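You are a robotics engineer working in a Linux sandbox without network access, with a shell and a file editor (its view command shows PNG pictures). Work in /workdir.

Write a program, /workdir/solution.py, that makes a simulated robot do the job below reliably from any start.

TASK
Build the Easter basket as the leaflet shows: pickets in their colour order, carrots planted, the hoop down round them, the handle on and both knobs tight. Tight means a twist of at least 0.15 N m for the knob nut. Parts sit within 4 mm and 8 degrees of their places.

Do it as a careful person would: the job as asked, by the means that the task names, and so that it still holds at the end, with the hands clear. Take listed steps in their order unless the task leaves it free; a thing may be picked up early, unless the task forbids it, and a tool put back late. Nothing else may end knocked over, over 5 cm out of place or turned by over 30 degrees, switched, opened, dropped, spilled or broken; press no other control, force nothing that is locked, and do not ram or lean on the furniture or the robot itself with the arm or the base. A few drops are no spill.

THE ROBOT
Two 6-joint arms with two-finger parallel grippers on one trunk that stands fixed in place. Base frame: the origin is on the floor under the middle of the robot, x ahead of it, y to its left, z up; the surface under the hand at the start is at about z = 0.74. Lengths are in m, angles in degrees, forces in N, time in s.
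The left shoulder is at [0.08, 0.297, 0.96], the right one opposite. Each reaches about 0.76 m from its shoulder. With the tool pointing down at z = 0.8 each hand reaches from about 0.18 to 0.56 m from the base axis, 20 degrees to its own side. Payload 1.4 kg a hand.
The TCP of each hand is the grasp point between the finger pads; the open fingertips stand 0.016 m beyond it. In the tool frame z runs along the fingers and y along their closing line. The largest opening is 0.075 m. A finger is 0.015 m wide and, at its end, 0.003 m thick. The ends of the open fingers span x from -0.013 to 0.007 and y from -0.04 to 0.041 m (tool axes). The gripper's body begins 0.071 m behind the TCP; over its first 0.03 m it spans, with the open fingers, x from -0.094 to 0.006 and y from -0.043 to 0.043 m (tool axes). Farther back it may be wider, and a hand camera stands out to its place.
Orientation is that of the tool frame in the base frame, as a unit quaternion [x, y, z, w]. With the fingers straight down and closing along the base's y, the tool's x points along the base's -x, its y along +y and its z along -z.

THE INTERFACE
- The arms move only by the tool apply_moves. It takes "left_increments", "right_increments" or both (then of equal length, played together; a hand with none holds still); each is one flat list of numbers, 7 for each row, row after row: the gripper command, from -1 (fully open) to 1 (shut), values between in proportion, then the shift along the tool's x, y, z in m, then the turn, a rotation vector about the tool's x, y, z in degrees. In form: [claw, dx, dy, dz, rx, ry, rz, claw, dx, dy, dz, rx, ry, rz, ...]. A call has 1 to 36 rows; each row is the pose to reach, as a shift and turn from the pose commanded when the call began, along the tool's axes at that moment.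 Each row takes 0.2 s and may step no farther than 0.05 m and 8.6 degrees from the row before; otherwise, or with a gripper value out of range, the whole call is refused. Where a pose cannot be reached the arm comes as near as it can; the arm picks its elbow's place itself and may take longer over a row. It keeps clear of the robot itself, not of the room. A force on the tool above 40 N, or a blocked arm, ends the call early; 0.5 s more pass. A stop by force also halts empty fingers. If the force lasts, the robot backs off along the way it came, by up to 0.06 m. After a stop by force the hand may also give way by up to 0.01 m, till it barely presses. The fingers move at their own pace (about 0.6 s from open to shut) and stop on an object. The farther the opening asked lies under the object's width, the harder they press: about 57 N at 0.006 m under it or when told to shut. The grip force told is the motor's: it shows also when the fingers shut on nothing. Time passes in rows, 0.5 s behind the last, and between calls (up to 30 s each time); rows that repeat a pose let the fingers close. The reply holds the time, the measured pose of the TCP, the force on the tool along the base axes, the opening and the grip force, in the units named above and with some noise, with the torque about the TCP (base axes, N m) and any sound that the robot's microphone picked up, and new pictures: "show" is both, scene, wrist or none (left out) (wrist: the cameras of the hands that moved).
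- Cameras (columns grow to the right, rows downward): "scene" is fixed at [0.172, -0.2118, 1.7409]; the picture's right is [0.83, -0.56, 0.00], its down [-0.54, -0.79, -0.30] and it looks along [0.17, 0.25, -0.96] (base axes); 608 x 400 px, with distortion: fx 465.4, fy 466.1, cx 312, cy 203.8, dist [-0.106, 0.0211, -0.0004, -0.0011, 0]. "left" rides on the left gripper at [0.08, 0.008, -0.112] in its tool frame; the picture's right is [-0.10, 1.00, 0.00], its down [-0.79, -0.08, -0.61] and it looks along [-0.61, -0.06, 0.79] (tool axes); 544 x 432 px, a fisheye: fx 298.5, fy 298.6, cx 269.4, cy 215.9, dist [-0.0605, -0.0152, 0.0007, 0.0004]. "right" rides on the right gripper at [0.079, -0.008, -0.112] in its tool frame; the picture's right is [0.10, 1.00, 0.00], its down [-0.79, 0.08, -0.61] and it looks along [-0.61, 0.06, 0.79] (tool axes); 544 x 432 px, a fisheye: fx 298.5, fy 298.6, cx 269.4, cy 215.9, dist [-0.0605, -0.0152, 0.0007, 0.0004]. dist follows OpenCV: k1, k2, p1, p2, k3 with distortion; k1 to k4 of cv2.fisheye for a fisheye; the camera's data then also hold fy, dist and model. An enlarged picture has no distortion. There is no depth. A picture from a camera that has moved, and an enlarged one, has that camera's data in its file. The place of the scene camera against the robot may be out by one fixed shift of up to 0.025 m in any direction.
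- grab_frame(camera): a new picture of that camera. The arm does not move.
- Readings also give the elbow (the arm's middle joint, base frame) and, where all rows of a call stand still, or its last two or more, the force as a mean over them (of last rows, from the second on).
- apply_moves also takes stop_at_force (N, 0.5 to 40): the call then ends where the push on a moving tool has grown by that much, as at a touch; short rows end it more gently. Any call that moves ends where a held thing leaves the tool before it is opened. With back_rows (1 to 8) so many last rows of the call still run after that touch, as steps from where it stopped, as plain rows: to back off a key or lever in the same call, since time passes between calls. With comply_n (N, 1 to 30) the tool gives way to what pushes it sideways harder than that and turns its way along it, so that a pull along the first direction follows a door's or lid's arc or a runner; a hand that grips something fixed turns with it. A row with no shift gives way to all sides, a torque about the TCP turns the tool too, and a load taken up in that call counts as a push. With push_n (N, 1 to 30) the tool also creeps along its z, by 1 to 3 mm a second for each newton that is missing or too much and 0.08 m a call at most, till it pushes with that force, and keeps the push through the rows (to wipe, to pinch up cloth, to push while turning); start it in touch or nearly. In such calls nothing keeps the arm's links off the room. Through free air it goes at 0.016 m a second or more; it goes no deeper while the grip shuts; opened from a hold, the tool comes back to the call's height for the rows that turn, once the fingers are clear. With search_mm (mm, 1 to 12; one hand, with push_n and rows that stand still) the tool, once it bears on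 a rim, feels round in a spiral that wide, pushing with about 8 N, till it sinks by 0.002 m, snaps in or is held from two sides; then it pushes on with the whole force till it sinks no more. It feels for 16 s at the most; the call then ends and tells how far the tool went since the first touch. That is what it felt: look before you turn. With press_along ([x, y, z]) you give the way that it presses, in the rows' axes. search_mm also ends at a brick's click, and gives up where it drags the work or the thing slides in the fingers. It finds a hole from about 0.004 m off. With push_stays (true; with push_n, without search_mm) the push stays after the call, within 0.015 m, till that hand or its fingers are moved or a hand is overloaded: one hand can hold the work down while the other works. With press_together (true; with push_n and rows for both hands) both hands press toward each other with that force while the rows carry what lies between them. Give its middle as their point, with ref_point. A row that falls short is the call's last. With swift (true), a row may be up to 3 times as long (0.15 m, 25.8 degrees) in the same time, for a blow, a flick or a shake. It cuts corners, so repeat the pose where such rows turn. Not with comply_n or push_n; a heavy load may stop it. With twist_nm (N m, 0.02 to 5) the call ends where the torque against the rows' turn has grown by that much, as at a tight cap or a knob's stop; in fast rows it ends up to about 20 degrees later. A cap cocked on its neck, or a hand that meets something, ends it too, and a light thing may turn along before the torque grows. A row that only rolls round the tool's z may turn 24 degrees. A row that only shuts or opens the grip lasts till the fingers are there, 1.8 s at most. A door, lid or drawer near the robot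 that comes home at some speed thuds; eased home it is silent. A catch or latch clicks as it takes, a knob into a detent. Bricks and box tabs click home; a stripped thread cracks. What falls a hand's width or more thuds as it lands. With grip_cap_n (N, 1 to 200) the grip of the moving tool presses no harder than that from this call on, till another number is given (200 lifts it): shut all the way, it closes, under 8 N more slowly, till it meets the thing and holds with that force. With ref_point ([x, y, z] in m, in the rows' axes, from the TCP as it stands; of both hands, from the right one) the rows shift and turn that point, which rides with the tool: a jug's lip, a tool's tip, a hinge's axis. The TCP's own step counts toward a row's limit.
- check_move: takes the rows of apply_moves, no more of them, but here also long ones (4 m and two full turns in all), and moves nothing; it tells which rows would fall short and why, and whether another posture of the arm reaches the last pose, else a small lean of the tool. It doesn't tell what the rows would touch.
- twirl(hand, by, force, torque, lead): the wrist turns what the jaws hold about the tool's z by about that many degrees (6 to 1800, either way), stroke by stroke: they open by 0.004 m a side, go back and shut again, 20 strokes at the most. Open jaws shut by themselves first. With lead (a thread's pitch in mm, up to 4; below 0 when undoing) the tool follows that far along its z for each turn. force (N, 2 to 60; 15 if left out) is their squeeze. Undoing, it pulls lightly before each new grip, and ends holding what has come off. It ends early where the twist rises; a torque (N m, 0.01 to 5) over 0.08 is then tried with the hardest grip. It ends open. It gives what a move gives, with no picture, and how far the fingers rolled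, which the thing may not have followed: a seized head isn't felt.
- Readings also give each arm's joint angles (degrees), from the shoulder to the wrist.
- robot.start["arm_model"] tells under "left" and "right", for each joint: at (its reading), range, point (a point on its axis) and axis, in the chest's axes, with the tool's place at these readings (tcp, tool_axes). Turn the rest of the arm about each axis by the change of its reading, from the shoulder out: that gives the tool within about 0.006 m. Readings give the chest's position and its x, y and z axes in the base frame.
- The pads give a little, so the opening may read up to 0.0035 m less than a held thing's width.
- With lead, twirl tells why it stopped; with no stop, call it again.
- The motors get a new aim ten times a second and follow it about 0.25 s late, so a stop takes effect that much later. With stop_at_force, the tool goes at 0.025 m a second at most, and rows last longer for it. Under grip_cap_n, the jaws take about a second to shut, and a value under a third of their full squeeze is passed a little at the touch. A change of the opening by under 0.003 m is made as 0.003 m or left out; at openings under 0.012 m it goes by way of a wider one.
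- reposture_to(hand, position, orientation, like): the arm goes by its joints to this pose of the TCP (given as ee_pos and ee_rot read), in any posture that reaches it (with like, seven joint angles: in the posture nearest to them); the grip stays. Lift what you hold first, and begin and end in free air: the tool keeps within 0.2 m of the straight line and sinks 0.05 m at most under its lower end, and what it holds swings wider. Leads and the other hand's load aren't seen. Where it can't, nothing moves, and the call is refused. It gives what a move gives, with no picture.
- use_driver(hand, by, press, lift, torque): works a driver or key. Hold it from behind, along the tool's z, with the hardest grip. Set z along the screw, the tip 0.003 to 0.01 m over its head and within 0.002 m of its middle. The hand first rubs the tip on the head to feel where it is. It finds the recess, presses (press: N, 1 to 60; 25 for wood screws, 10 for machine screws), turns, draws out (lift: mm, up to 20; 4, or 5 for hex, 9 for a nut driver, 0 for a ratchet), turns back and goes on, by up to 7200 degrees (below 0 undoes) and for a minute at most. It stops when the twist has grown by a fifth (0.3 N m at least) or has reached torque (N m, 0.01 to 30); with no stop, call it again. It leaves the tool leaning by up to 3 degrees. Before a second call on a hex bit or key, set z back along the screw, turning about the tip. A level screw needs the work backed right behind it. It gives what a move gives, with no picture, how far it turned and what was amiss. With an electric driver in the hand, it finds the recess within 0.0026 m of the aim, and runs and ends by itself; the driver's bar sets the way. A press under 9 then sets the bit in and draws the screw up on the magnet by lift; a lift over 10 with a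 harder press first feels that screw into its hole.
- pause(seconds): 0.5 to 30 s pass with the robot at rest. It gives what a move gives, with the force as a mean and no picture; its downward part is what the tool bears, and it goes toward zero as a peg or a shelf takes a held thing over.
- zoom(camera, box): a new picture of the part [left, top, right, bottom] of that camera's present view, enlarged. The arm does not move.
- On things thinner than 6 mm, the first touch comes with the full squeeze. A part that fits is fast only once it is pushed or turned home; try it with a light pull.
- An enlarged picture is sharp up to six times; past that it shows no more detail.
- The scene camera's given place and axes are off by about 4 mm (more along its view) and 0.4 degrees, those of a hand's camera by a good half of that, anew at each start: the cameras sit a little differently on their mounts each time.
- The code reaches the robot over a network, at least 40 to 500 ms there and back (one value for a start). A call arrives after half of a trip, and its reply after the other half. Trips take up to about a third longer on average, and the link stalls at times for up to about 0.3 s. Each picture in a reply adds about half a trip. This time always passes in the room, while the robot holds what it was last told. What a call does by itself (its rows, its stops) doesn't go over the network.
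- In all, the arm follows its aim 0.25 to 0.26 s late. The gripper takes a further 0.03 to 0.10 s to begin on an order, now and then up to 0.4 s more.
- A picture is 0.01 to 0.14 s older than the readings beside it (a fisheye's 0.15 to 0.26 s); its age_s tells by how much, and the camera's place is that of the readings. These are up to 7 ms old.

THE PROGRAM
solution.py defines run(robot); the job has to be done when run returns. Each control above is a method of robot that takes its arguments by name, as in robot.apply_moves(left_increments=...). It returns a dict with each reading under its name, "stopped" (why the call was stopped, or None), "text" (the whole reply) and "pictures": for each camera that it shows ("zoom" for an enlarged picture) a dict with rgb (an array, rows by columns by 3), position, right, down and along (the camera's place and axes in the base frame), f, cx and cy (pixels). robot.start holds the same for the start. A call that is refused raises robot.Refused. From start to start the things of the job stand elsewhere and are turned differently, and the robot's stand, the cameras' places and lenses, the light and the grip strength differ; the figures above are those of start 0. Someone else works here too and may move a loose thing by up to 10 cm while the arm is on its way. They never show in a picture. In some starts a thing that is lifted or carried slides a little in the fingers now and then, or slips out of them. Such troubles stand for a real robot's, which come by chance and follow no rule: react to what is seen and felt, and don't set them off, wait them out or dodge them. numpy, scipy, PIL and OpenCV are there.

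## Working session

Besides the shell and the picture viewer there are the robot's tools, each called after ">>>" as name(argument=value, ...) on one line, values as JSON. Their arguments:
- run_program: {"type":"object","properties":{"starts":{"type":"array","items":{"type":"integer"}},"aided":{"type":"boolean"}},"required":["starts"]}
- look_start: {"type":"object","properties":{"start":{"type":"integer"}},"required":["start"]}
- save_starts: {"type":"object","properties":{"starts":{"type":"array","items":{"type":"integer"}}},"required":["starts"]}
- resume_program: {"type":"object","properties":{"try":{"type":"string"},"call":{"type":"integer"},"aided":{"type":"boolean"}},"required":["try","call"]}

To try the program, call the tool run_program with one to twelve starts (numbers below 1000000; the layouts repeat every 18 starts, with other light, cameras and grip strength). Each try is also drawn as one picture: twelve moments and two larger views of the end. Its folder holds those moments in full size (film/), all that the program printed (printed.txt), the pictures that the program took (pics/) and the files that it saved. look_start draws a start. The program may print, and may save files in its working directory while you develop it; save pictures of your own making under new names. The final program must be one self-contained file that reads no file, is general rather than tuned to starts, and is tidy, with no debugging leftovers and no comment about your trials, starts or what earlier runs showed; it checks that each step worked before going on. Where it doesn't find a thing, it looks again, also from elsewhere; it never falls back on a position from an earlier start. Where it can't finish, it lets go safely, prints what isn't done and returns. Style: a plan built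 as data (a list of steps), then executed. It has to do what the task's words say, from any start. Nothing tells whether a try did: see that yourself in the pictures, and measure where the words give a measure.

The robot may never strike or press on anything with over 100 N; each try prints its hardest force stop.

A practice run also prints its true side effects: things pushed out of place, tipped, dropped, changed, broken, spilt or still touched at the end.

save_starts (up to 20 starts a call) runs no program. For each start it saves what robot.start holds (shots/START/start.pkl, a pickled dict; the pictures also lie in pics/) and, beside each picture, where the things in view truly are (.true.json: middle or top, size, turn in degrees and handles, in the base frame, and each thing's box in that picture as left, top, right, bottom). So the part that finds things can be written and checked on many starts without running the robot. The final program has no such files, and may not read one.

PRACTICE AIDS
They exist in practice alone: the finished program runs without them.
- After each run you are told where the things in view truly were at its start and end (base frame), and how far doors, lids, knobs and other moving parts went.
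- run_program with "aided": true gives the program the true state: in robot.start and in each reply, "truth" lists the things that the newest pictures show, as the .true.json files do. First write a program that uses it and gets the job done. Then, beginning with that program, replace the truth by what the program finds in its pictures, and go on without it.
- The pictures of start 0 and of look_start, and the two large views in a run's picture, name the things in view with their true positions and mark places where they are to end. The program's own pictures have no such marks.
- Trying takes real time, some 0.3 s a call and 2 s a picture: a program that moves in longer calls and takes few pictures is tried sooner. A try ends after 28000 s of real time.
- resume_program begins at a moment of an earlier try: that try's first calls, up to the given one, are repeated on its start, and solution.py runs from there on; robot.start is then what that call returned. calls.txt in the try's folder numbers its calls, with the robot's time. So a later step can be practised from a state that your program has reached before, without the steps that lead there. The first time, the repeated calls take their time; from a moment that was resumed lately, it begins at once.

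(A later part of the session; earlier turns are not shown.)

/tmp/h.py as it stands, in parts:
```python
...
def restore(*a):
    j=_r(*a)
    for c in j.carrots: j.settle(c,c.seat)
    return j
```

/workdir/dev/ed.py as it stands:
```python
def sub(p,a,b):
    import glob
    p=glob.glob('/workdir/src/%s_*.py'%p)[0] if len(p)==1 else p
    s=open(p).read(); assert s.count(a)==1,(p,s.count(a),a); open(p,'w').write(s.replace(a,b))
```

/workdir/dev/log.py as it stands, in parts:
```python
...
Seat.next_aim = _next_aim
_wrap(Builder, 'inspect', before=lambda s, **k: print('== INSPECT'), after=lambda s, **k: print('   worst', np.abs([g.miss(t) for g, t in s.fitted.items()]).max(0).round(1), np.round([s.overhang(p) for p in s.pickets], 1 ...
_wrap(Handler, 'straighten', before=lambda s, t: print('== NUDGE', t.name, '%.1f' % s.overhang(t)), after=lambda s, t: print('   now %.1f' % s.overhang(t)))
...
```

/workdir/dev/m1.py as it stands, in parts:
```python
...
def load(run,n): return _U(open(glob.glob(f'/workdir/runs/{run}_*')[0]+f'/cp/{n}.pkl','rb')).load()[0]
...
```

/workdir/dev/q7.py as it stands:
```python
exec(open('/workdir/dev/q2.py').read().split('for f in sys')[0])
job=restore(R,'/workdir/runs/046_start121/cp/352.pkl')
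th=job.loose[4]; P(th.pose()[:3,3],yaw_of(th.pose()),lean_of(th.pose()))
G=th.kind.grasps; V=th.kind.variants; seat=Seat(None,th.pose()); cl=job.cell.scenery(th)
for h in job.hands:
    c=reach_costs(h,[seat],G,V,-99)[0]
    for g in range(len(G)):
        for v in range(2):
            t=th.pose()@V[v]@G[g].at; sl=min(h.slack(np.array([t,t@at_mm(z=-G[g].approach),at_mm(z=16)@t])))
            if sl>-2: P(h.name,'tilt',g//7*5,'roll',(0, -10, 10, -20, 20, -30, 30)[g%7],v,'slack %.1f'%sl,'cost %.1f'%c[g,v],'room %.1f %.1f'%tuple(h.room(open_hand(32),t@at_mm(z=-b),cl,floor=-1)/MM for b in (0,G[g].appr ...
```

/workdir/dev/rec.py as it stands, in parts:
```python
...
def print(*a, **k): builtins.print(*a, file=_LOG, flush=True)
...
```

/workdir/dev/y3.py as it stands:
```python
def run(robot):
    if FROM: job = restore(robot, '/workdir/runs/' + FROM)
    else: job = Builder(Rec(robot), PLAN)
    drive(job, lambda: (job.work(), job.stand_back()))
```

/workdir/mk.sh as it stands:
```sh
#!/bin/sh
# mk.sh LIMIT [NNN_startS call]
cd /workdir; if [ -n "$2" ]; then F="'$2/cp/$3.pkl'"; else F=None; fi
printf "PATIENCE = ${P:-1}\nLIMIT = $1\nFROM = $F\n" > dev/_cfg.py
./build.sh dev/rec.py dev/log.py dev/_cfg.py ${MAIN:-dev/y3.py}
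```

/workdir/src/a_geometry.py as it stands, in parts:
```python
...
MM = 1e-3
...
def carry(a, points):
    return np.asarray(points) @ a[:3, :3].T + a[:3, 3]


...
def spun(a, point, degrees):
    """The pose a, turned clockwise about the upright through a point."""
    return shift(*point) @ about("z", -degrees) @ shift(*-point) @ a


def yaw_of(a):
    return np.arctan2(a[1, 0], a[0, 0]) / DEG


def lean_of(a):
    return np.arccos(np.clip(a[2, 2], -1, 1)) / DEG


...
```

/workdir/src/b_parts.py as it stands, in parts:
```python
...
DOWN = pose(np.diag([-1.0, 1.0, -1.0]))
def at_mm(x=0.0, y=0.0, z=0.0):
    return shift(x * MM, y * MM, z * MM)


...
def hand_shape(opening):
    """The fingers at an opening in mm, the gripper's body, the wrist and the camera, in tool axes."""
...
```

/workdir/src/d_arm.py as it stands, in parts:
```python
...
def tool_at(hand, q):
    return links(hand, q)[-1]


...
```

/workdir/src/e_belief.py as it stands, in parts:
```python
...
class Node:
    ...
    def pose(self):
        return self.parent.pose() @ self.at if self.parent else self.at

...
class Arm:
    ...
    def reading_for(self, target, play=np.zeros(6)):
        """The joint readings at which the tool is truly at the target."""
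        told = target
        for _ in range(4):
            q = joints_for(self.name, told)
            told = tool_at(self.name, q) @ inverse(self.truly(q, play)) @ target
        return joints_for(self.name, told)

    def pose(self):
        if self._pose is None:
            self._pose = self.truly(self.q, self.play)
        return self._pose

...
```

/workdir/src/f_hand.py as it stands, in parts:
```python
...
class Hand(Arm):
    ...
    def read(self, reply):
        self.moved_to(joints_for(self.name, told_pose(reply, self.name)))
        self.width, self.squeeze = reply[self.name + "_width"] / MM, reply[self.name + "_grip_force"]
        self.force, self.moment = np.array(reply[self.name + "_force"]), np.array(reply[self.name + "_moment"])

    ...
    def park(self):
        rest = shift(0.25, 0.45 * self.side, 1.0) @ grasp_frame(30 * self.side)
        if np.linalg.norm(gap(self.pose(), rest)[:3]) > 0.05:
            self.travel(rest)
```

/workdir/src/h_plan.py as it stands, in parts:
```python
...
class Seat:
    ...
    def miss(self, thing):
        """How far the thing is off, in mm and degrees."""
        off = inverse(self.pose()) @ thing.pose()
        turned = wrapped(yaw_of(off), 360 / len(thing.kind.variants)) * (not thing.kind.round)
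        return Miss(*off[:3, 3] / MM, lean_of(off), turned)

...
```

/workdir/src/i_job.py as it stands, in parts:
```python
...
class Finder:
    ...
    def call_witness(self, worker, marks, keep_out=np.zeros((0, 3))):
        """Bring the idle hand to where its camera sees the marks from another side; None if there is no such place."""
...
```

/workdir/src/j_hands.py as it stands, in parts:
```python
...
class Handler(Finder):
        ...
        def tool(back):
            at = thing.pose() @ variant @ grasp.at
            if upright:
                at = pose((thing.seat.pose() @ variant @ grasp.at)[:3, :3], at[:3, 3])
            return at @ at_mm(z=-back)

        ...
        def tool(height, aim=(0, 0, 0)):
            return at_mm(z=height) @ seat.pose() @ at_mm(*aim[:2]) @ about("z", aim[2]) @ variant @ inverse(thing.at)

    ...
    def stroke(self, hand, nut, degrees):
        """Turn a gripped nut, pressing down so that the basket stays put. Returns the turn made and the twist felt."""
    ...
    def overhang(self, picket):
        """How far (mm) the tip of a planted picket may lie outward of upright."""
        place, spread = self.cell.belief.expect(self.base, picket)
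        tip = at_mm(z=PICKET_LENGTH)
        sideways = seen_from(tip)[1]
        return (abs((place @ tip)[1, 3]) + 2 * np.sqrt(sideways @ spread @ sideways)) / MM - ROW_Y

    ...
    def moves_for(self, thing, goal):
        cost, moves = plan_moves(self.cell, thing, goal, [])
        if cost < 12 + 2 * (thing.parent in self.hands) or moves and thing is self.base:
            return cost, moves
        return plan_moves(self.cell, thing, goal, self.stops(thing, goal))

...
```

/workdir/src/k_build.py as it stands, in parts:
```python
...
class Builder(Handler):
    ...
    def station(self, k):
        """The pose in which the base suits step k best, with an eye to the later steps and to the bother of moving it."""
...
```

```bash
cd /workdir && python3 - <<'EOF'
s=open('dev/log.py').read()
s=s.replace("np.round([s.overhang(p) for p in s.pickets], 1) if k else ''))","'carrots', [round(g.miss(t).lean, 1) for g, t in s.fitted.items() if t in s.carrots], np.round([s.overhang(p) for p in s.pickets], 1) if len(s.fitted) == 11 else ''))")
open('dev/log.py','w').write(s)
EOF
cat dev/q2.py | head -20; ls shots | head -30; ls shots/13 shots/13/pics 2>/dev/null; P=4 ./mk.sh 99; python3 dev/q7.py
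```

```text
import sys, os; os.makedirs('/tmp/q', exist_ok=True); os.chdir('/tmp/q')
exec(open('/workdir/solution.py').read()); P=builtins.print
class R: start = {}; Refused = Exception
def why(job, th, seat, tag):
    G=th.kind.grasps; V=th.kind.variants
    for h in job.hands:
        c=reach_costs(h,[seat],G,V)[0]; cl=job.cell.cloud(h,th); out=[]
        for g in range(len(G)):
            vs=[v for v in range(len(V)) if np.isfinite(c[g,v])]
            if vs:
                cs=[c[g,v]+crowding(job.cell,h,th,seat,G[g],V[v],cl) for v in vs]
                out.append('%d%s:%.1f'%(g,'*'*G[g].rough,min(cs)))
        P('  ',tag,h.name,' '.join(out))
for f in sys.argv[1:]:
    job = restore(R, '/workdir/runs/' + f); b = job.base
    k=min(job.undone()); todo=[g for g in job.seats[k] if g not in job.fitted]
    g,th=job.next_part(todo)
    P(f,'base',b.pose()[:2,3],'%.0f'%yaw_of(b.pose()),th.name,th.pose()[:3,3],'in',th.parent and th.parent.name,'goal',g.pose()[:3,3], [(t.name,t.pose()[:2,3].round(2).tolist(),round(yaw_of(t.pose()))) for t in job.loose[1:3]])
    if th.parent in job.hands:
        h=th.parent; gr=copy.copy(h.grasp); gr.at=inverse(th.at); P('  held', (gap(h.grasp.at, gr.at)/U6).round(1), 'slack now', h.slack(h.pose()))
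0
1
10
11
12
13
14
15
16
17
2
3
4
5
6
7
8
9
shots/13:
pics
start.pkl

shots/13/pics:
000_left.json
000_left.png
000_left.true.json
000_right.json
000_right.png
000_right.true.json
000_scene.json
000_scene.png
000_scene.true.json
[ 0.179 -0.052  0.74 ] -83.35105306501218 0.09585647828259296
left tilt 0 roll 0 0 slack 43.5 cost 0.0 room -14.7 -2.8
left tilt 0 roll -10 0 slack 39.9 cost 1.3 room -14.2 -7.0
left tilt 0 roll 10 0 slack 45.7 cost 1.3 room -14.7 -8.8
left tilt 0 roll -20 0 slack 34.8 cost 2.5 room -7.8 -3.6
left tilt 0 roll 20 0 slack 46.5 cost 2.5 room -18.8 -14.9
left tilt 0 roll -30 0 slack 28.0 cost 3.8 room 3.5 9.8
left tilt 0 roll 30 0 slack 45.7 cost 3.8 room -26.5 -15.3
left tilt 5 roll 0 0 slack 51.1 cost 0.3 room -13.3 -5.5
left tilt 5 roll -10 0 slack 47.4 cost 1.5 room -11.6 -5.0
left tilt 5 roll 10 0 slack 53.3 cost 1.5 room -12.2 -8.4
left tilt 5 roll -20 0 slack 42.0 cost 2.8 room -7.1 -3.6
left tilt 5 roll 20 0 slack 54.0 cost 2.8 room -16.0 -14.4
left tilt 5 roll -30 0 slack 34.8 cost 4.0 room 2.4 9.8
left tilt 5 roll 30 0 slack 51.3 cost 4.0 room -23.3 -23.6
left tilt 10 roll 0 0 slack 58.7 cost 0.5 room -11.9 -5.5
left tilt 10 roll -10 0 slack 54.8 cost 1.8 room -12.2 -5.8
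left tilt 10 roll 10 0 slack 61.0 cost 1.8 room -12.6 -9.4
left tilt 10 roll -20 0 slack 49.1 cost 3.0 room -8.0 -5.1
left tilt 10 roll 20 0 slack 56.1 cost 3.0 room -14.5 -14.1
left tilt 10 roll -30 0 slack 41.5 cost 4.3 room 2.4 8.6
left tilt 10 roll 30 0 slack 51.0 cost 4.3 room -20.5 -22.5
left tilt 15 roll 0 0 slack 60.0 cost 0.8 room -12.8 -6.3
left tilt 15 roll -10 0 slack 62.2 cost 2.0 room -14.7 -5.4
left tilt 15 roll 10 0 slack 58.1 cost 2.0 room -13.0 -8.7
left tilt 15 roll -20 0 slack 56.2 cost 3.3 room -8.9 -6.3
left tilt 15 roll 20 0 slack 56.1 cost 3.3 room -14.4 -14.1
left tilt 15 roll -30 0 slack 48.0 cost 4.5 room 1.6 8.4
left tilt 15 roll 30 0 slack 50.8 cost 4.5 room -19.1 -22.7
left tilt 20 roll 0 0 slack 53.2 cost 1.0 room -14.7 -9.0
left tilt 20 roll -10 0 slack 56.9 cost 2.3 room -14.2 -5.9
left tilt 20 roll 10 0 slack 51.3 cost 2.3 room -14.8 -11.4
left tilt 20 roll -20 0 slack 61.8 cost 3.5 room -10.1 -6.7
left tilt 20 roll 20 0 slack 51.4 cost 3.5 room -14.3 -14.5
left tilt 20 roll -30 0 slack 52.4 cost 4.8 room 0.4 7.6
left tilt 20 roll 30 0 slack 50.5 cost 4.8 room -19.0 -23.7
left tilt 25 roll 0 0 slack 46.6 cost 1.3 room -15.0 -11.3
left tilt 25 roll -10 0 slack 50.5 cost 2.5 room -14.0 -10.4
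left tilt 25 roll 10 0 slack 44.8 cost 2.5 room -14.1 -14.5
left tilt 25 roll -20 0 slack 56.2 cost 3.8 room -9.9 -8.4
left tilt 25 roll 20 0 slack 45.0 cost 3.8 room -13.3 -13.3
left tilt 25 roll -30 0 slack 50.0 cost 5.0 room -0.5 6.8
left tilt 25 roll 30 0 slack 47.3 cost 5.0 room -20.3 -22.3
left tilt 30 roll 0 0 slack 40.3 cost 1.5 room -14.0 -11.7
left tilt 30 roll -10 0 slack 44.3 cost 2.8 room -14.3 -10.6
left tilt 30 roll 10 0 slack 38.4 cost 2.8 room -14.9 -14.3
left tilt 30 roll -20 0 slack 50.4 cost 4.0 room -12.5 -8.2
left tilt 30 roll 20 0 slack 38.8 cost 4.0 room -16.1 -13.8
left tilt 30 roll -30 0 slack 47.4 cost 5.3 room -2.2 6.9
left tilt 30 roll 30 0 slack 41.4 cost 5.3 room -21.0 -27.0
left tilt 35 roll 0 0 slack 34.1 cost 1.8 room -15.0 -10.4
left tilt 35 roll -10 0 slack 38.3 cost 3.0 room -13.7 -9.0
left tilt 35 roll 10 0 slack 32.3 cost 3.0 room -14.7 -12.2
left tilt 35 roll -20 0 slack 44.7 cost 4.3 room -12.5 -8.8
left tilt 35 roll 20 0 slack 32.8 cost 4.3 room -20.0 -15.0
left tilt 35 roll -30 0 slack 44.7 cost 5.5 room -2.9 7.2
left tilt 35 roll 30 0 slack 35.8 cost 5.5 room -22.9 -24.4
left tilt 40 roll 0 0 slack 28.2 cost 2.0 room -14.9 -11.8
left tilt 40 roll -10 0 slack 32.6 cost 3.3 room -14.5 -8.1
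left tilt 40 roll 10 0 slack 26.4 cost 3.3 room -14.7 -10.8
left tilt 40 roll -20 0 slack 39.3 cost 4.5 room -14.0 -9.5
left tilt 40 roll 20 0 slack 27.1 cost 4.5 room -17.1 -13.8
left tilt 40 roll -30 0 slack 41.8 cost 5.8 room -3.3 7.5
left tilt 40 roll 30 0 slack 30.4 cost 5.8 room -25.4 -24.3
left tilt 45 roll 0 0 slack 22.7 cost 2.3 room -14.8 -14.2
left tilt 45 roll -10 0 slack 27.1 cost 3.5 room -14.1 -9.5
left tilt 45 roll 10 0 slack 20.8 cost 3.6 room -21.8 -13.2
left tilt 45 roll -20 0 slack 34.1 cost 4.8 room -13.0 -9.1
left tilt 45 roll 20 0 slack 21.7 cost 4.8 room -21.9 -13.9
left tilt 45 roll -30 0 slack 38.8 cost 6.0 room -4.8 7.6
left tilt 45 roll 30 0 slack 25.3 cost 6.0 room -25.8 -21.8
right tilt 0 roll 0 1 slack 49.5 cost 0.0 room -13.2 -4.9
right tilt 0 roll -10 1 slack 48.4 cost 1.3 room -11.9 -8.6
right tilt 0 roll 10 1 slack 42.1 cost 1.3 room -11.8 -4.1
right tilt 0 roll -20 1 slack 44.4 cost 2.5 room -17.5 -14.8
right tilt 0 roll 20 1 slack 33.5 cost 2.5 room -8.8 -7.2
right tilt 0 roll -30 1 slack 41.6 cost 3.8 room -25.5 -20.8
right tilt 0 roll 30 1 slack 23.8 cost 3.8 room -4.5 2.4
right tilt 5 roll 0 1 slack 48.7 cost 0.3 room -12.0 -5.4
right tilt 5 roll -10 1 slack 43.5 cost 1.5 room -10.8 -7.9
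right tilt 5 roll 10 1 slack 47.0 cost 1.5 room -10.8 -5.4
right tilt 5 roll -20 1 slack 39.4 cost 2.8 room -15.0 -14.4
right tilt 5 roll 20 1 slack 37.9 cost 2.8 room -7.8 -5.9
right tilt 5 roll -30 1 slack 36.8 cost 4.0 room -23.4 -16.6
right tilt 5 roll 30 1 slack 27.7 cost 4.0 room -4.4 4.4
right tilt 10 roll 0 1 slack 44.0 cost 0.5 room -13.1 -5.3
right tilt 10 roll -10 1 slack 38.6 cost 1.8 room -12.0 -8.8
right tilt 10 roll 10 1 slack 50.6 cost 1.8 room -11.4 -5.4
right tilt 10 roll -20 1 slack 34.6 cost 3.0 room -12.5 -14.5
right tilt 10 roll 20 1 slack 42.2 cost 3.0 room -12.5 -6.5
right tilt 10 roll -30 1 slack 32.0 cost 4.3 room -20.4 -14.8
right tilt 10 roll 30 1 slack 31.3 cost 4.3 room -3.5 3.0
right tilt 15 roll 0 1 slack 39.4 cost 0.8 room -14.5 -5.5
right tilt 15 roll -10 1 slack 33.9 cost 2.0 room -13.7 -9.6
right tilt 15 roll 10 1 slack 46.2 cost 2.0 room -14.9 -4.0
right tilt 15 roll -20 1 slack 29.5 cost 3.3 room -13.1 -14.0
right tilt 15 roll 20 1 slack 46.3 cost 3.3 room -13.9 -9.2
right tilt 15 roll -30 1 slack 26.8 cost 4.5 room -19.5 -14.5
right tilt 15 roll 30 1 slack 34.6 cost 4.5 room -7.1 6.2
right tilt 20 roll 0 1 slack 34.9 cost 1.0 room -14.8 -5.9
right tilt 20 roll -10 1 slack 28.9 cost 2.3 room -14.3 -8.9
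right tilt 20 roll 10 1 slack 42.0 cost 2.3 room -14.7 -5.5
right tilt 20 roll -20 1 slack 24.2 cost 3.5 room -15.0 -15.0
right tilt 20 roll 20 1 slack 50.2 cost 3.5 room -11.5 -8.2
right tilt 20 roll -30 1 slack 21.6 cost 4.8 room -21.2 -14.7
right tilt 20 roll 30 1 slack 37.7 cost 4.8 room -7.8 5.7
right tilt 25 roll 0 1 slack 30.6 cost 1.3 room -14.9 -9.3
right tilt 25 roll -10 1 slack 23.8 cost 2.5 room -13.6 -13.2
right tilt 25 roll 10 1 slack 38.0 cost 2.5 room -14.0 -6.2
right tilt 25 roll -20 1 slack 19.0 cost 3.9 room -14.2 -14.8
right tilt 25 roll 20 1 slack 46.7 cost 3.8 room -9.9 -6.3
right tilt 25 roll -30 1 slack 16.5 cost 5.2 room -18.8 -13.8
right tilt 25 roll 30 1 slack 40.5 cost 5.0 room -8.4 6.4
right tilt 30 roll 0 1 slack 26.1 cost 1.5 room -14.5 -12.9
right tilt 30 roll -10 1 slack 18.9 cost 2.9 room -14.1 -12.9
right tilt 30 roll 10 1 slack 34.1 cost 2.8 room -14.2 -11.6
right tilt 30 roll -20 1 slack 13.9 cost 4.3 room -15.7 -14.4
right tilt 30 roll 20 1 slack 43.3 cost 4.0 room -9.8 -4.4
right tilt 30 roll -30 1 slack 11.4 cost 5.7 room -22.2 -14.1
right tilt 30 roll 30 1 slack 42.9 cost 5.3 room -7.3 7.8
right tilt 35 roll 0 1 slack 21.8 cost 1.8 room -14.6 -13.9
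right tilt 35 roll -10 1 slack 14.2 cost 3.3 room -14.9 -14.1
right tilt 35 roll 10 1 slack 30.5 cost 3.0 room -14.5 -10.5
right tilt 35 roll -20 1 slack 8.9 cost 5.0 room -17.6 -14.6
right tilt 35 roll 20 1 slack 40.2 cost 4.3 room -8.4 -2.4
right tilt 35 roll -30 1 slack 6.4 cost 6.8 room -25.8 -19.2
right tilt 35 roll 30 1 slack 42.0 cost 5.5 room -7.4 9.4
right tilt 40 roll 0 1 slack 17.8 cost 2.1 room -16.8 -12.0
right tilt 40 roll -10 1 slack 9.6 cost 3.9 room -18.7 -15.0
right tilt 40 roll 10 1 slack 27.2 cost 3.3 room -14.5 -10.4
right tilt 40 roll -20 1 slack 4.0 cost 7.0 room -22.2 -25.1
right tilt 40 roll 20 1 slack 37.3 cost 4.5 room -6.8 -3.4
right tilt 40 roll -30 1 slack 1.6 cost 10.9 room -25.7 -26.7
right tilt 40 roll 30 1 slack 38.3 cost 5.8 room -6.3 11.2
right tilt 45 roll 0 1 slack 14.0 cost 2.5 room -18.6 -13.9
right tilt 45 roll -10 1 slack 5.3 cost 5.2 room -20.2 -20.2
right tilt 45 roll 10 1 slack 24.1 cost 3.5 room -12.8 -10.7
right tilt 45 roll -20 1 slack -0.6 cost 13.2 room -25.1 -32.3
right tilt 45 roll 20 1 slack 34.7 cost 4.8 room -7.7 -1.4
right tilt 45 roll 30 1 slack 34.4 cost 6.0 room -4.0 10.8
```

View /workdir/shots/13/pics/000_scene.png

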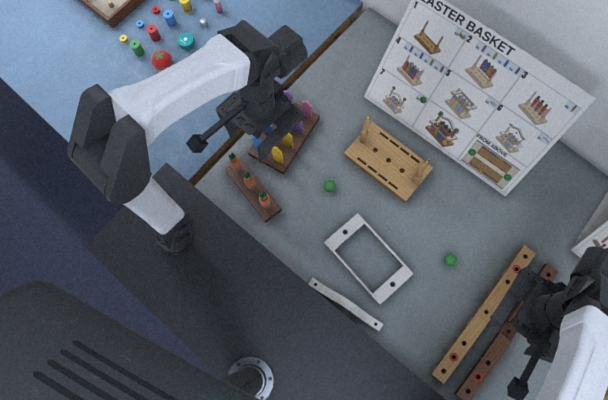

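```bash
cd /workdir && python3 - <<'EOF'
import json,glob
for s in range(18):
    d=json.load(open(f'shots/{s}/pics/000_scene.true.json'))
    items = d if isinstance(d,list) else d.get('things',d)
    out=[]
    for t in (items if isinstance(items,list) else items.values()):
        n=t.get('name','')
        if any(k in n for k in ('handle','hoop','nut','knob')):
            p=t.get('middle') or t.get('top') or t.get('position')
            if p[0]<0.27: out.append((n,[round(v,3) for v in p[:2]],t.get('turn')))
    print(s,out)
print(items[0] if isinstance(items,list) else d)
EOF
```

```text
Traceback (most recent call last):
  File "<stdin>", line 10, in <module>
TypeError: 'NoneType' object is not subscriptable
```

```bash
cd /workdir && python3 - <<'EOF'
import json,glob
d=json.load(open(f'shots/13/pics/000_scene.true.json'))
items = d if isinstance(d,list) else d.get('things',d)
print([t for t in items if 'handle' in t['name']])
EOF
ls runs/046_start121/ runs/046_start121/ov | head -40; grep -n "trunk" -r dev/*.py | head
```

```text
[{'name': 'basket handle', 'centre': [0.191, -0.047, 0.757], 'size': [0.184, 0.018, 0.034], 'yaw': -83.0, 'tilt': 0, 'foot_top_z': [0.74, 0.774], 'box': [308, 278, 383, 331]}]
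runs/046_start121/:
calls.txt
cp
film
film.png
log.txt
ov
pics
printed.txt
rec.pkl
solution.py

runs/046_start121/ov:
003.jpg
004.jpg
005.jpg
007.jpg
009.jpg
011.jpg
014.jpg
016.jpg
018.jpg
021.jpg
023.jpg
025.jpg
028.jpg
030.jpg
035.jpg
037.jpg
039.jpg
041.jpg
044.jpg
047.jpg
049.jpg
052.jpg
060.jpg
063.jpg
065.jpg
067.jpg
069.jpg
dev/h5.py:3:def trunk(fx,top,r):
dev/h5.py:9:    C=trunk(fx,top,r)
```

```bash
cd /workdir && cat dev/h5.py; ls dev; grep -n "handle" runs/046_start121/log.txt | head -20; grep -n "short" -B6 -A6 runs/046_start110/log.txt | cut -c1-200 | head -60
```

```text
from dv import *
rows=np.load('dev/probe.npy'); B=Body([(hand_shape(45),np.eye(4))])
def trunk(fx,top,r):
    ys=np.arange(-.5,.5,.008)
    a=block((fx,),ys,np.arange(top,.74,-.008)); b=block(np.arange(fx,0,-.008),ys,(top,))
    c=np.vstack([ring(r,z,.06,y,48) for z in np.arange(.88,1.04,.008) for y in(-.3,.3)])
    return np.vstack([a,b,c])
for fx,top,r in ((.165,.88,.06),(.17,.885,.065),(.175,.89,.07)):
    C=trunk(fx,top,r)
    cl=np.array([B.clearance(shift(x,y,z)@grasp_frame(yaw,tilt),C,.05,floor=0) for y,z,yaw,tilt,x,h in rows])/MM
    hit=rows[:,5]==1
    print(fx,top,r,'at limit',np.percentile(cl[hit],[5,25,50,75,90,95,100]).round(1),'free',np.percentile(cl[~hit],[0,5,25,50]).round(1))
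for r,c in zip(rows[hit],cl[hit]):
    if c>4:
        T=shift(r[4],r[0],r[1])@grasp_frame(r[2],r[3]); print(r[:5].round(3),round(c),carry(T,hand_shape(45).solids[-1].middle).round(3),joints_for('right',T).round())
_cfg.py
a1.py
a2.py
a3.py
a4.py
b1.py
b2.py
b3.py
c1.py
c2.py
c3.py
c4.py
cal.pkl
cam0.py
d1.py
ds.pkl
dv.py
e1.py
e2.py
e3.py
e4.py
ed.py
f1.py
f2.py
f3.py
g1.py
h1.py
h2.py
h3.py
h4.py
h5.py
h6.py
h7.py
hk1.py
k1.py
k2.py
k3.py
k4.py
k5.py
kin0.py
log.py
m1.py
m2.py
m3.py
m4.py
m5.py
probe.npy
q1.py
q2.py
q3.py
q4.py
q5.py
q6.py
q7.py
q8.py
q9.py
rec.py
replay.py
setup.py
t1.py
t2.py
t3.py
t4.py
t5.py
t6.py
t7.py
t8.py
ts.py
u1.py
u2.py
u3.py
u4.py
x1.py
x2.py
x3.py
x4.py
x5.py
xlib.py
y1.py
y2.py
y3.py
y4.py
y5.py
19:   [3] see s handle share 0.54/0.81 n 222 moved [-2.2 -3.2 -4.  -3.2 -0.9  1.9]
20:   [3] see s handle share 0.28/0.44 n 163 moved [-14.2  -2.8  -8.6   1.6   0.7   4. ]
21:   [3] see s handle share 0.28/0.55 n 270 moved [  4.4   0.6  -1.4 -10.4   0.5   4.3]
22:   [3] see s handle share 0.54/0.82 n 218 moved [ 8.2 -0.1  9.5 -3.2 -0.   1.9]
32:   [4] see s handle share 0.56/0.68 n 169 moved [ 9.5  4.9 11.6 -7.3  1.5 -1.5]
33:   [4] see s handle share 0.57/0.71 n 169 moved [-0.6  1.4 -2.4 -7.4 -0.  -1.3]
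34:   [4] see s handle share 0.64/0.84 n 164 moved [ 9.1 -3.   9.5 -3.2  0.6  2.2]
35:   [4] see s handle share 0.37/0.59 n 264 moved [-2.1 -2.7 -2.7 -8.9  0.4  1.1]
40:   [5] see s handle share 0.39/0.65 n 245 moved [-1.5 -5.3 -2.6 -9.3  0.3  0.8]
41:   [5] see s handle share 0.37/0.58 n 219 moved [-3.   1.   4.4 10.7  0.4  0. ]
42:   [5] see s handle share 0.38/0.60 n 264 moved [-6.4 -3.6 -2.  -9.   0.7  0.7]
43:   [5] see s handle share 0.34/0.57 n 264 moved [ -1.2  -5.   -3.8 -10.7  -0.    2.1]
51:   [7] see r handle share 0.26/0.26 n 220 moved [ -2.9 -27.3  48.7   5.5   2.5  -4.3]
52:   [7] see r handle share 0.15/0.17 n 122 moved [ -3.6   7.6 -25.    0.    2.4  -2. ]
60:   [9] see r handle share 1.00/1.00 n 228 moved [-0.6  1.6  2.4 -1.7 -0.5  3.6]
61:   [9] see r handle share 0.76/0.76 n 215 moved [-3.6  0.1  5.9 -2.2 -1.5  0.7]
62:   [9] see r handle share 0.32/0.44 n 82 moved [23.9 -1.3 -9.5  3.2 -3.1 11.1]
75:   [14] see l handle share 0.92/0.96 n 249 moved [-0.1 -0.1  0.4 -0.1 -0.1 -0. ]
83:   [16] see l handle share 0.99/0.99 n 256 moved [-0.1  0.1  0.4 -0.2 -0.  -0. ]
140:   [37] see l handle share 0.63/0.63 n 226 moved [ 0.1  0.1  0.4 -0.  -0.2  0. ]
920-   worst [1.4 0.5 1.1 5.1 0.4] 
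921-CHECKPOINT 345 fitted 12 real 729
922-== TAKE right handle tilt 0 [ 0.228 -0.138  0.74 ]
923-[346] t582 l travel [0.25 0.45 1.  ] err [ 0.5  0.4 -0.6 -0.1 -0.1  0.4] F [2.2 0.7 0.2] M [-0.01 -0.04 -0.04] w 74.6 0.2
924-[350] t592 r grip 32  F [ 0.1 -1.  -1. ] M [-0.01 -0.02  0.02] w 31.7 0.0
925-[351] t594 r glide z110.1 err [-0.1 -0.3  0.1 -0.1  0.3  0.2] F [-0.1 -1.5 -2.5] M [ 0.04 -0.02  0.08] w 31.7 0.1
926:Trying again: the right arm stopped: it fell short.
927-CHECKPOINT 351 fitted 12 real 752
928-== TAKE right handle tilt 0 [ 0.228 -0.138  0.74 ]
929-[352] t602 r travel [ 0.228 -0.138  0.813] err [ 0.7 -0.1  1.1  0.2  0.   0. ] F [-0.2  0.5  1.7] M [-0.06  0.01 -0.05] w 31.7 0.1
930-   [353] see r handle share 1.00/1.00 n 230 moved [-0.6  0.4  0.2 -0.   0.   0.1]
931-   [353] see r base share 0.98/0.99 n 218 moved [ 0.1 -0.5 -0.3 -0.   0.1 -0. ]
932-[354] t604 r glide z55.5 err [-0.1 -0.8 -0.1  0.1  0.   0.1] F [-0.1 -0.5  1.5] M [-0.04 -0.01  0.06] w 31.7 0.1
```

```bash
cd /workdir && sed -n '345,352p' runs/046_start110/calls.txt | cut -c1-260; cat dev/rec.py | head -60; cat dev/h4.py | head -40
```

```text
345 571.4 s zoom
346 582.2 s apply_moves
347 589.8 s apply_moves
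348 590.6 s reposture_to
349 591.4 s apply_moves
350 592.2 s apply_moves
351 594.4 s apply_moves
352 602.5 s apply_moves


# ---- dev harness
import pickle, time, traceback, os, json, glob
np.set_printoptions(precision=3, suppress=True, linewidth=170)
U6 = np.r_[[MM] * 3, [DEG] * 3]
import builtins
_LOG = open('log.txt', 'w')
def print(*a, **k): builtins.print(*a, file=_LOG, flush=True)
class Rec:
    def __init__(s, robot):
        s.r, s.start, s.Refused, s.n, s.t0, s.busy = robot, robot.start, robot.Refused, 0, time.time(), 0
        s.f = open('rec.pkl', 'wb'); pickle.dump(('start', {}, robot.start), s.f); s.truth = robot.start.get('truth'); s.last = robot.start
    def __getattr__(s, m):
        if m.startswith('__'): raise AttributeError(m)
        def call(**kw):
            t = time.time(); s.n += 1
            r = getattr(s.r, m)(**kw); s.busy += time.time() - t
            pickle.dump((m, kw, r), s.f); s.f.flush()
            if r.get('truth'): s.truth = r['truth']
            if 'clock' in r and 'left_ee_pos' in r: s.last = r
            odd = [l for l in r['text'].split('\n') if l and not l.startswith(('clock', 'left', 'right', 'chest', 'every row'))]
            if r.get('stopped') or (odd and m not in ('zoom', 'grab_frame')): print('   [%d] %s' % (s.n, m), r.get('stopped'), ' | '.join(odd)[:400])
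            return r
        return call
    def __reduce__(s): return (int, (0,))
def dump_fit(cell, view, node, shape, fit, before):
    name = getattr(node, 'name', '?')
    g = gap(before, fit.place) / U6
    print('   [%d] see %s %s share %.2f/%.2f n %d moved %s' % (cell.robot.n, view.camera[0], name, fit.share, fit.fair, fit.count, g.round(1)))
    if hasattr(fit, 'outline'):
        if not hasattr(view, 'im'): view.im = cv2.resize(np.clip(view.rgb * 1.25, 0, 255).astype(np.uint8), None, fx=1.5, fy=1.5, interpolation=cv2.INTER_CUBIC)
        for p, l in zip(fit.outline.pixel, fit.like.max(1)):
            cv2.circle(view.im, tuple((((p + .5) * 1.5 - .5) * 16).round().astype(int).tolist()), 12, (0, 255, 0) if l > .4 else (255, 0, 0), -1, cv2.LINE_AA, 4)
        os.makedirs('ov', exist_ok=True); cv2.imwrite('ov/%03d.jpg' % cell.robot.n, view.im[..., ::-1])
_fit = Cell.fit
def _logged_fit(self, view, node, shape, *a, **k):
    before = self.belief.expect(self.cameras[view.camera], node)[0]
    fit = _fit(self, view, node, shape, *a, **k)
    if fit.count >= 15 and (node not in self.hands.values() or fit.share < .7): dump_fit(self, view, node, shape, fit, before)
    return fit
Cell.fit = _logged_fit
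def true_things(s):
    T = {}
    for f in glob.glob(f'/workdir/shots/{s % 18}/pics/*.true.json'):
        for t in json.load(open(f))['things']: T[t['name'], tuple(t['centre'])] = t
    return list(T.values())
def start_no(): return int(os.getcwd().split('start')[-1])
def compare(cell, s):
    T = true_things(s); out = []
    for t in cell.things:
        c = [np.array(u['centre']) for u in T if u['name'].endswith(t.name)]
        if c: out.append((t.name, round(min(np.linalg.norm(t.middle() - u) for u in c) / MM, 1) if t.found else None))
    return out
from dv import *
import re
D=pickle.load(open('runs/013_start0/probe.pkl','rb'))
rows=[];n=0
for y,z,yaw,tilt,x,t in D:
    m=re.search(r"row 3: ([^;]*); short by ([\d.]+) m",t)
    if 'row 2' in t or 'row 1' in t:
        n+=1
        if n<4: print(round(y,2),z,round(yaw),tilt,t[:260])
        continue
    if m: rows.append((y,z,yaw,tilt,x+float(m.group(2)),1))
    else: rows.append((y,z,yaw,tilt,x,0))
rows=np.array(rows); print(n,len(rows),rows[:,5].sum()); np.save('dev/probe.npy',rows)
S=hand_shape(45)
for r in sorted(rows[rows[:,5]==1].tolist(),key=lambda r:(r[1],r[2]))[::4]:
    T=shift(r[4],r[0],r[1])@grasp_frame(r[2],r[3]); c=carry(T,S.solids[-1].middle); b=carry(T,np.vstack([s.corners for s in S.solids[:-2]])); k=b[:,0].argmin()
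    print('y%.2f z%.3f yaw%4d tilt%3d x%.3f'%tuple(r[:5]),'cam',c.round(3),'rear',b[k].round(3))
```

```bash
cd /workdir && sed -n '923,924p' runs/046_start110/log.txt >/dev/null; python3 - <<'EOF'
import pickle
f=open('runs/046_start110/rec.pkl','rb'); n=0
class U(pickle.Unpickler): pass
while True:
    try: m,kw,r=pickle.load(f)
    except EOFError: break
    if n in (347,348): print(n,m,len(kw.get('right_increments',[]))//7, r['text'][:900],'\n')
    n+=1
f=open('runs/046_start111/rec.pkl','rb'); n=0
while True:
    try: m,kw,r=pickle.load(f)
    except EOFError: break
    if 600<n<618 and ('short' in r['text'] or m=='reposture_to'): print(n,m,len(kw.get('right_increments',[]))//7, r['text'][:700],'\n')
    n+=1
EOF
grep -n "fell short" -B8 runs/046_start111/log.txt | cut -c1-220
```

```text
347 apply_moves 35 clock: 589.8
left_ee_pos: [0.2334, 0.4501, 0.9973]
left_ee_rot: [-0.267, 0.963, 0.007, -0.023]
left_force: [2.6, 0.8, 1.7]
left_moment: [0.0, -0.08, -0.05]
left_width: 0.0746
left_grip_force: 0.1
left_joint angles: [-38.2, 2.1, 0.0, 99.0, 81.0, 91.8, -7.2]
left_elbow: [0.0831, 0.3181, 1.2241]
right_ee_pos: [0.219, -0.139, 0.8155]
right_ee_rot: [-0.537, 0.843, -0.003, -0.014]
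right_force: [-2.1, -2.7, 0.9]
right_moment: [-0.01, -0.07, -0.06]
right_width: 0.0317
right_grip_force: 0.0
right_joint angles: [48.5, 13.4, 0.0, 130.3, 37.8, 90.0, -16.5]
right_elbow: [0.1139, -0.2389, 1.217]
right hand out of reach, approached as far as the arm can: row 34 (row 34: the arm would meet the robot's body; short by 0.003 m and 2.0 degrees)
right joints allow a turn about the tool's z of: [140.0, -40.0]
chest position: [0.0002, 0.0001, 0.96]
chest axes: [[1.0, 0.0, 0.0], [0.0, 1.0, 0.0], [0.0, 0.0, 1.0] 

348 reposture_to 0 clock: 590.6
left_ee_pos: [0.2333, 0.45, 0.9972]
left_ee_rot: [-0.267, 0.963, 0.007, -0.023]
left_force: [1.3, 1.7, 0.4]
left_moment: [0.0, -0.08, -0.06]
left_width: 0.0746
left_grip_force: 0.0
left_joint angles: [-38.2, 2.1, 0.0, 99.0, 81.0, 91.8, -7.2]
left_elbow: [0.0831, 0.3181, 1.2241]
right_ee_pos: [0.2192, -0.1391, 0.8156]
right_ee_rot: [-0.537, 0.843, -0.005, -0.012]
right_force: [0.4, -0.3, -0.9]
right_moment: [0.0, 0.01, -0.01]
right_width: 0.0317
right_grip_force: 0.1
right_joint angles: [48.5, 13.4, 0.0, 130.3, 37.8, 90.1, -16.5]
right_elbow: [0.1139, -0.2389, 1.217]
chest position: [0.0002, 0.0001, 0.96]
chest axes: [[1.0, 0.0, 0.0], [0.0, 1.0, 0.0], [0.0, 0.0, 1.0]] 

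613 apply_moves 14 clock: 1069.9
left_ee_pos: [0.3534, 0.0258, 0.987]
left_ee_rot: [0.731, 0.512, -0.322, 0.316]
left_force: [-0.1, 0.5, 0.5]
left_moment: [0.03, 0.01, 0.05]
left_width: 0.0748
left_grip_force: 0.0
left_joint angles: [28.5, 10.8, 0.0, 99.9, 46.5, 40.0, -70.7]
left_elbow: [0.1211, 0.2673, 1.219]
right_ee_pos: [0.3087, -0.1528, 0.9024]
right_ee_rot: [-0.668, 0.736, -0.068, -0.087]
right_force: [-2.0, -1.3, 8.8]
right_moment: [-0.05, -0.07, 0.11]
right_width: 0.0255
right_grip_force: 54.2
right_joint angles: [41.1, 21.3, 0.0, 100.4, 68.1, 98.0, -42.7]
right_elbow: [0.147, -0.2239, 1.2059]
right hand out of reach, approached as far as the arm can: row 11 (row 11: the arm would meet the other arm; s 

614 reposture_to 0 clock: 1070.8
left_ee_pos: [0.3534, 0.0258, 0.9869]
left_ee_rot: [0.731, 0.512, -0.322, 0.316]
left_force: [0.5, 0.1, 1.0]
left_moment: [0.02, 0.02, 0.04]
left_width: 0.0748
left_grip_force: 0.1
left_joint angles: [28.5, 10.8, 0.0, 99.9, 46.5, 40.0, -70.7]
left_elbow: [0.1211, 0.2673, 1.219]
right_ee_pos: [0.3082, -0.1543, 0.9042]
right_ee_rot: [-0.669, 0.734, -0.071, -0.088]
right_force: [-1.4, 0.4, -0.1]
right_moment: [-0.11, -0.03, 0.0]
right_width: 0.0255
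right_grip_force: 53.8
right_joint angles: [41.2, 21.2, 0.0, 100.4, 68.6, 98.3, -42.8]
right_elbow: [0.147, -0.2239, 1.2059]
chest position: [0.0001, -0.0001, 0.9598]
chest axes: [[1.0, 0.0, 0.0], [0.0, 1.0, 0.0], [0.0, 0.0, 1.0]] 

617 apply_moves 8 clock: 1073.5
left_ee_pos: [0.3533, 0.0258, 0.9867]
left_ee_rot: [0.731, 0.512, -0.322, 0.316]
left_force: [-0.6, -0.3, 0.7]
left_moment: [0.07, 0.0, 0.04]
left_width: 0.0748
left_grip_force: 0.0
left_joint angles: [28.6, 10.8, 0.0, 99.9, 46.5, 40.0, -70.7]
left_elbow: [0.1211, 0.2673, 1.219]
right_ee_pos: [0.3066, -0.154, 0.9063]
right_ee_rot: [-0.671, 0.733, -0.071, -0.089]
right_force: [2.8, 0.4, -1.7]
right_moment: [0.0, -0.03, 0.03]
right_width: 0.0414
right_grip_force: 0.1
right_joint angles: [41.4, 20.8, 0.0, 100.4, 69.0, 98.3, -42.7]
right_elbow: [0.1451, -0.2249, 1.2072]
right hand out of reach, approached as far as the arm can: row 1 (row 1: the arm would meet the other arm; short  

1314-   [609] see r knob nut share 1.00/1.00 n 47 moved [-0.1  0.   0.2  0.   0.2 -0. ]
1315-[610] t1066 r glide z161.8 err [ 0.5 -0.   5.2 -0.1  0.1 -0.2] F [-2.4  0.3  7. ] M [0.22 0.03 0.02] w 25.5 54.3
1316-   [611] see l base share 0.83/0.94 n 35 moved [-0.6  0.2  0.   0.  -0.   0.1]
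1317-   [611] see l knob nut share 0.78/0.78 n 27 moved [-0.1  0.1  0.   0.   0.2  0. ]
1318-   [611] see l knob nut share 0.79/0.79 n 27 moved [-0.3  0.4  0.   1.   0.8 -0. ]
1319-   [612] see r knob nut share 1.00/1.00 n 47 moved [-0.   0.   0.2 -0.  -0.  -0. ]
1320-   miss [0.7 1.5 5.7 0.5 0. ]
1321-[616] t1073 r grip 41  F [ 1.2  2.6 -0.3] M [-0.02 -0.02  0.01] w 41.4 0.1
1322:Trying again: the right arm stopped: it fell short.
```

```bash
cd /workdir && cat > /tmp/e2.py <<'EOF'
import sys
sys.path.insert(0,'dev')
from ed import sub
sub('b', '''              for t in tilts for roll in (0, -10, 10, -20, 20, -30, 30)]),''',
'''              for roll in range(-50, 60, 10) for t in (tilts[::2] if roll else tilts)]),''')
sub('j', '''            skin = hand_shape(round(hand.width)).skin
            keep_out = [carry(tool(0) if not seat.spin else spun(tool(0), seat.pose()[:3, 3], a), skin) for a in range(0, seat.spin + 1, 30)]
            return self.call_witness(hand, carry(at_mm(z=seat.levels[-1]) @ seat.pose(), seat.marks * MM), np.vstack(keep_out))
''', '''            keep_out = carry(tool(0), hand_shape(round(hand.width)).skin)
            return self.call_witness(hand, carry(at_mm(z=seat.levels[-1]) @ seat.pose(), seat.marks * MM), keep_out)
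''')
sub('j', '''        try:
            self.stroke(hand, nut, seat.spin)
''', '''        try:
            self.partner(hand).park()
            self.stroke(hand, nut, seat.spin)
''')
sub('j', '''        for other in self.hands:
            if other is not hand:
                other.park()
''', '''        self.partner(hand).park()
''')
sub('i', '''        hand = next(other for other in self.hands if other is not worker)
''', '''        hand = self.partner(worker)
''')
sub('i', '''    def rise(self, hand):
''', '''    def partner(self, hand):
        return self.hands[hand is self.hands[0]]

    def rise(self, hand):
''')
EOF
python3 /tmp/e2.py; P=4 ./mk.sh 99; cat > dev/q7.py <<'EOF'
exec(open('/workdir/dev/q2.py').read().split('for f in sys')[0])
job=restore(R,'/workdir/runs/046_start121/cp/352.pkl')
th=job.loose[4]; P(th.pose()[:3,3],yaw_of(th.pose()),lean_of(th.pose()))
def gd(g):
    Rr=g.at[:3,:3]@DOWN[:3,:3].T
    return np.round(Rotation.from_matrix(Rr).as_euler('xyz',degrees=True))
t=time.time(); c,m=job.moves_for(th,job.seats[5][0]); P(c,time.time()-t)
for s,h,g,v in m: P(s.pose()[:3,3],h.name,gd(g),yaw_of(v))
for h in job.hands:
    T=th.pose()@m[0][3]@m[0][2].at
    P(h.name,(tool_at(h.name,h.reading_for(T))@at_mm(z=-90))[:3,3]-(T@at_mm(z=-90))[:3,3])
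t=time.time(); s=job.station(5); P(s[:2,3],yaw_of(s),job.base.pose()[:2,3],yaw_of(job.base.pose()),time.time()-t)
EOF
python3 dev/q7.py
```

```text
[ 0.179 -0.052  0.74 ] -83.35105306501218 0.09585647828259296
14.025324161194728 1.4743373394012451
[ 0.179 -0.052  0.74 ] left [-40.   0.   0.] 0.0
[0.462 0.125 0.876] left [-40.   0.   0.] 0.0
left [-0.006 -0.004 -0.003]
right [0.009 0.006 0.002]
[0.462 0.125] 74.61938795938987 [0.462 0.125] 74.61938795938987 35.753762006759644
```

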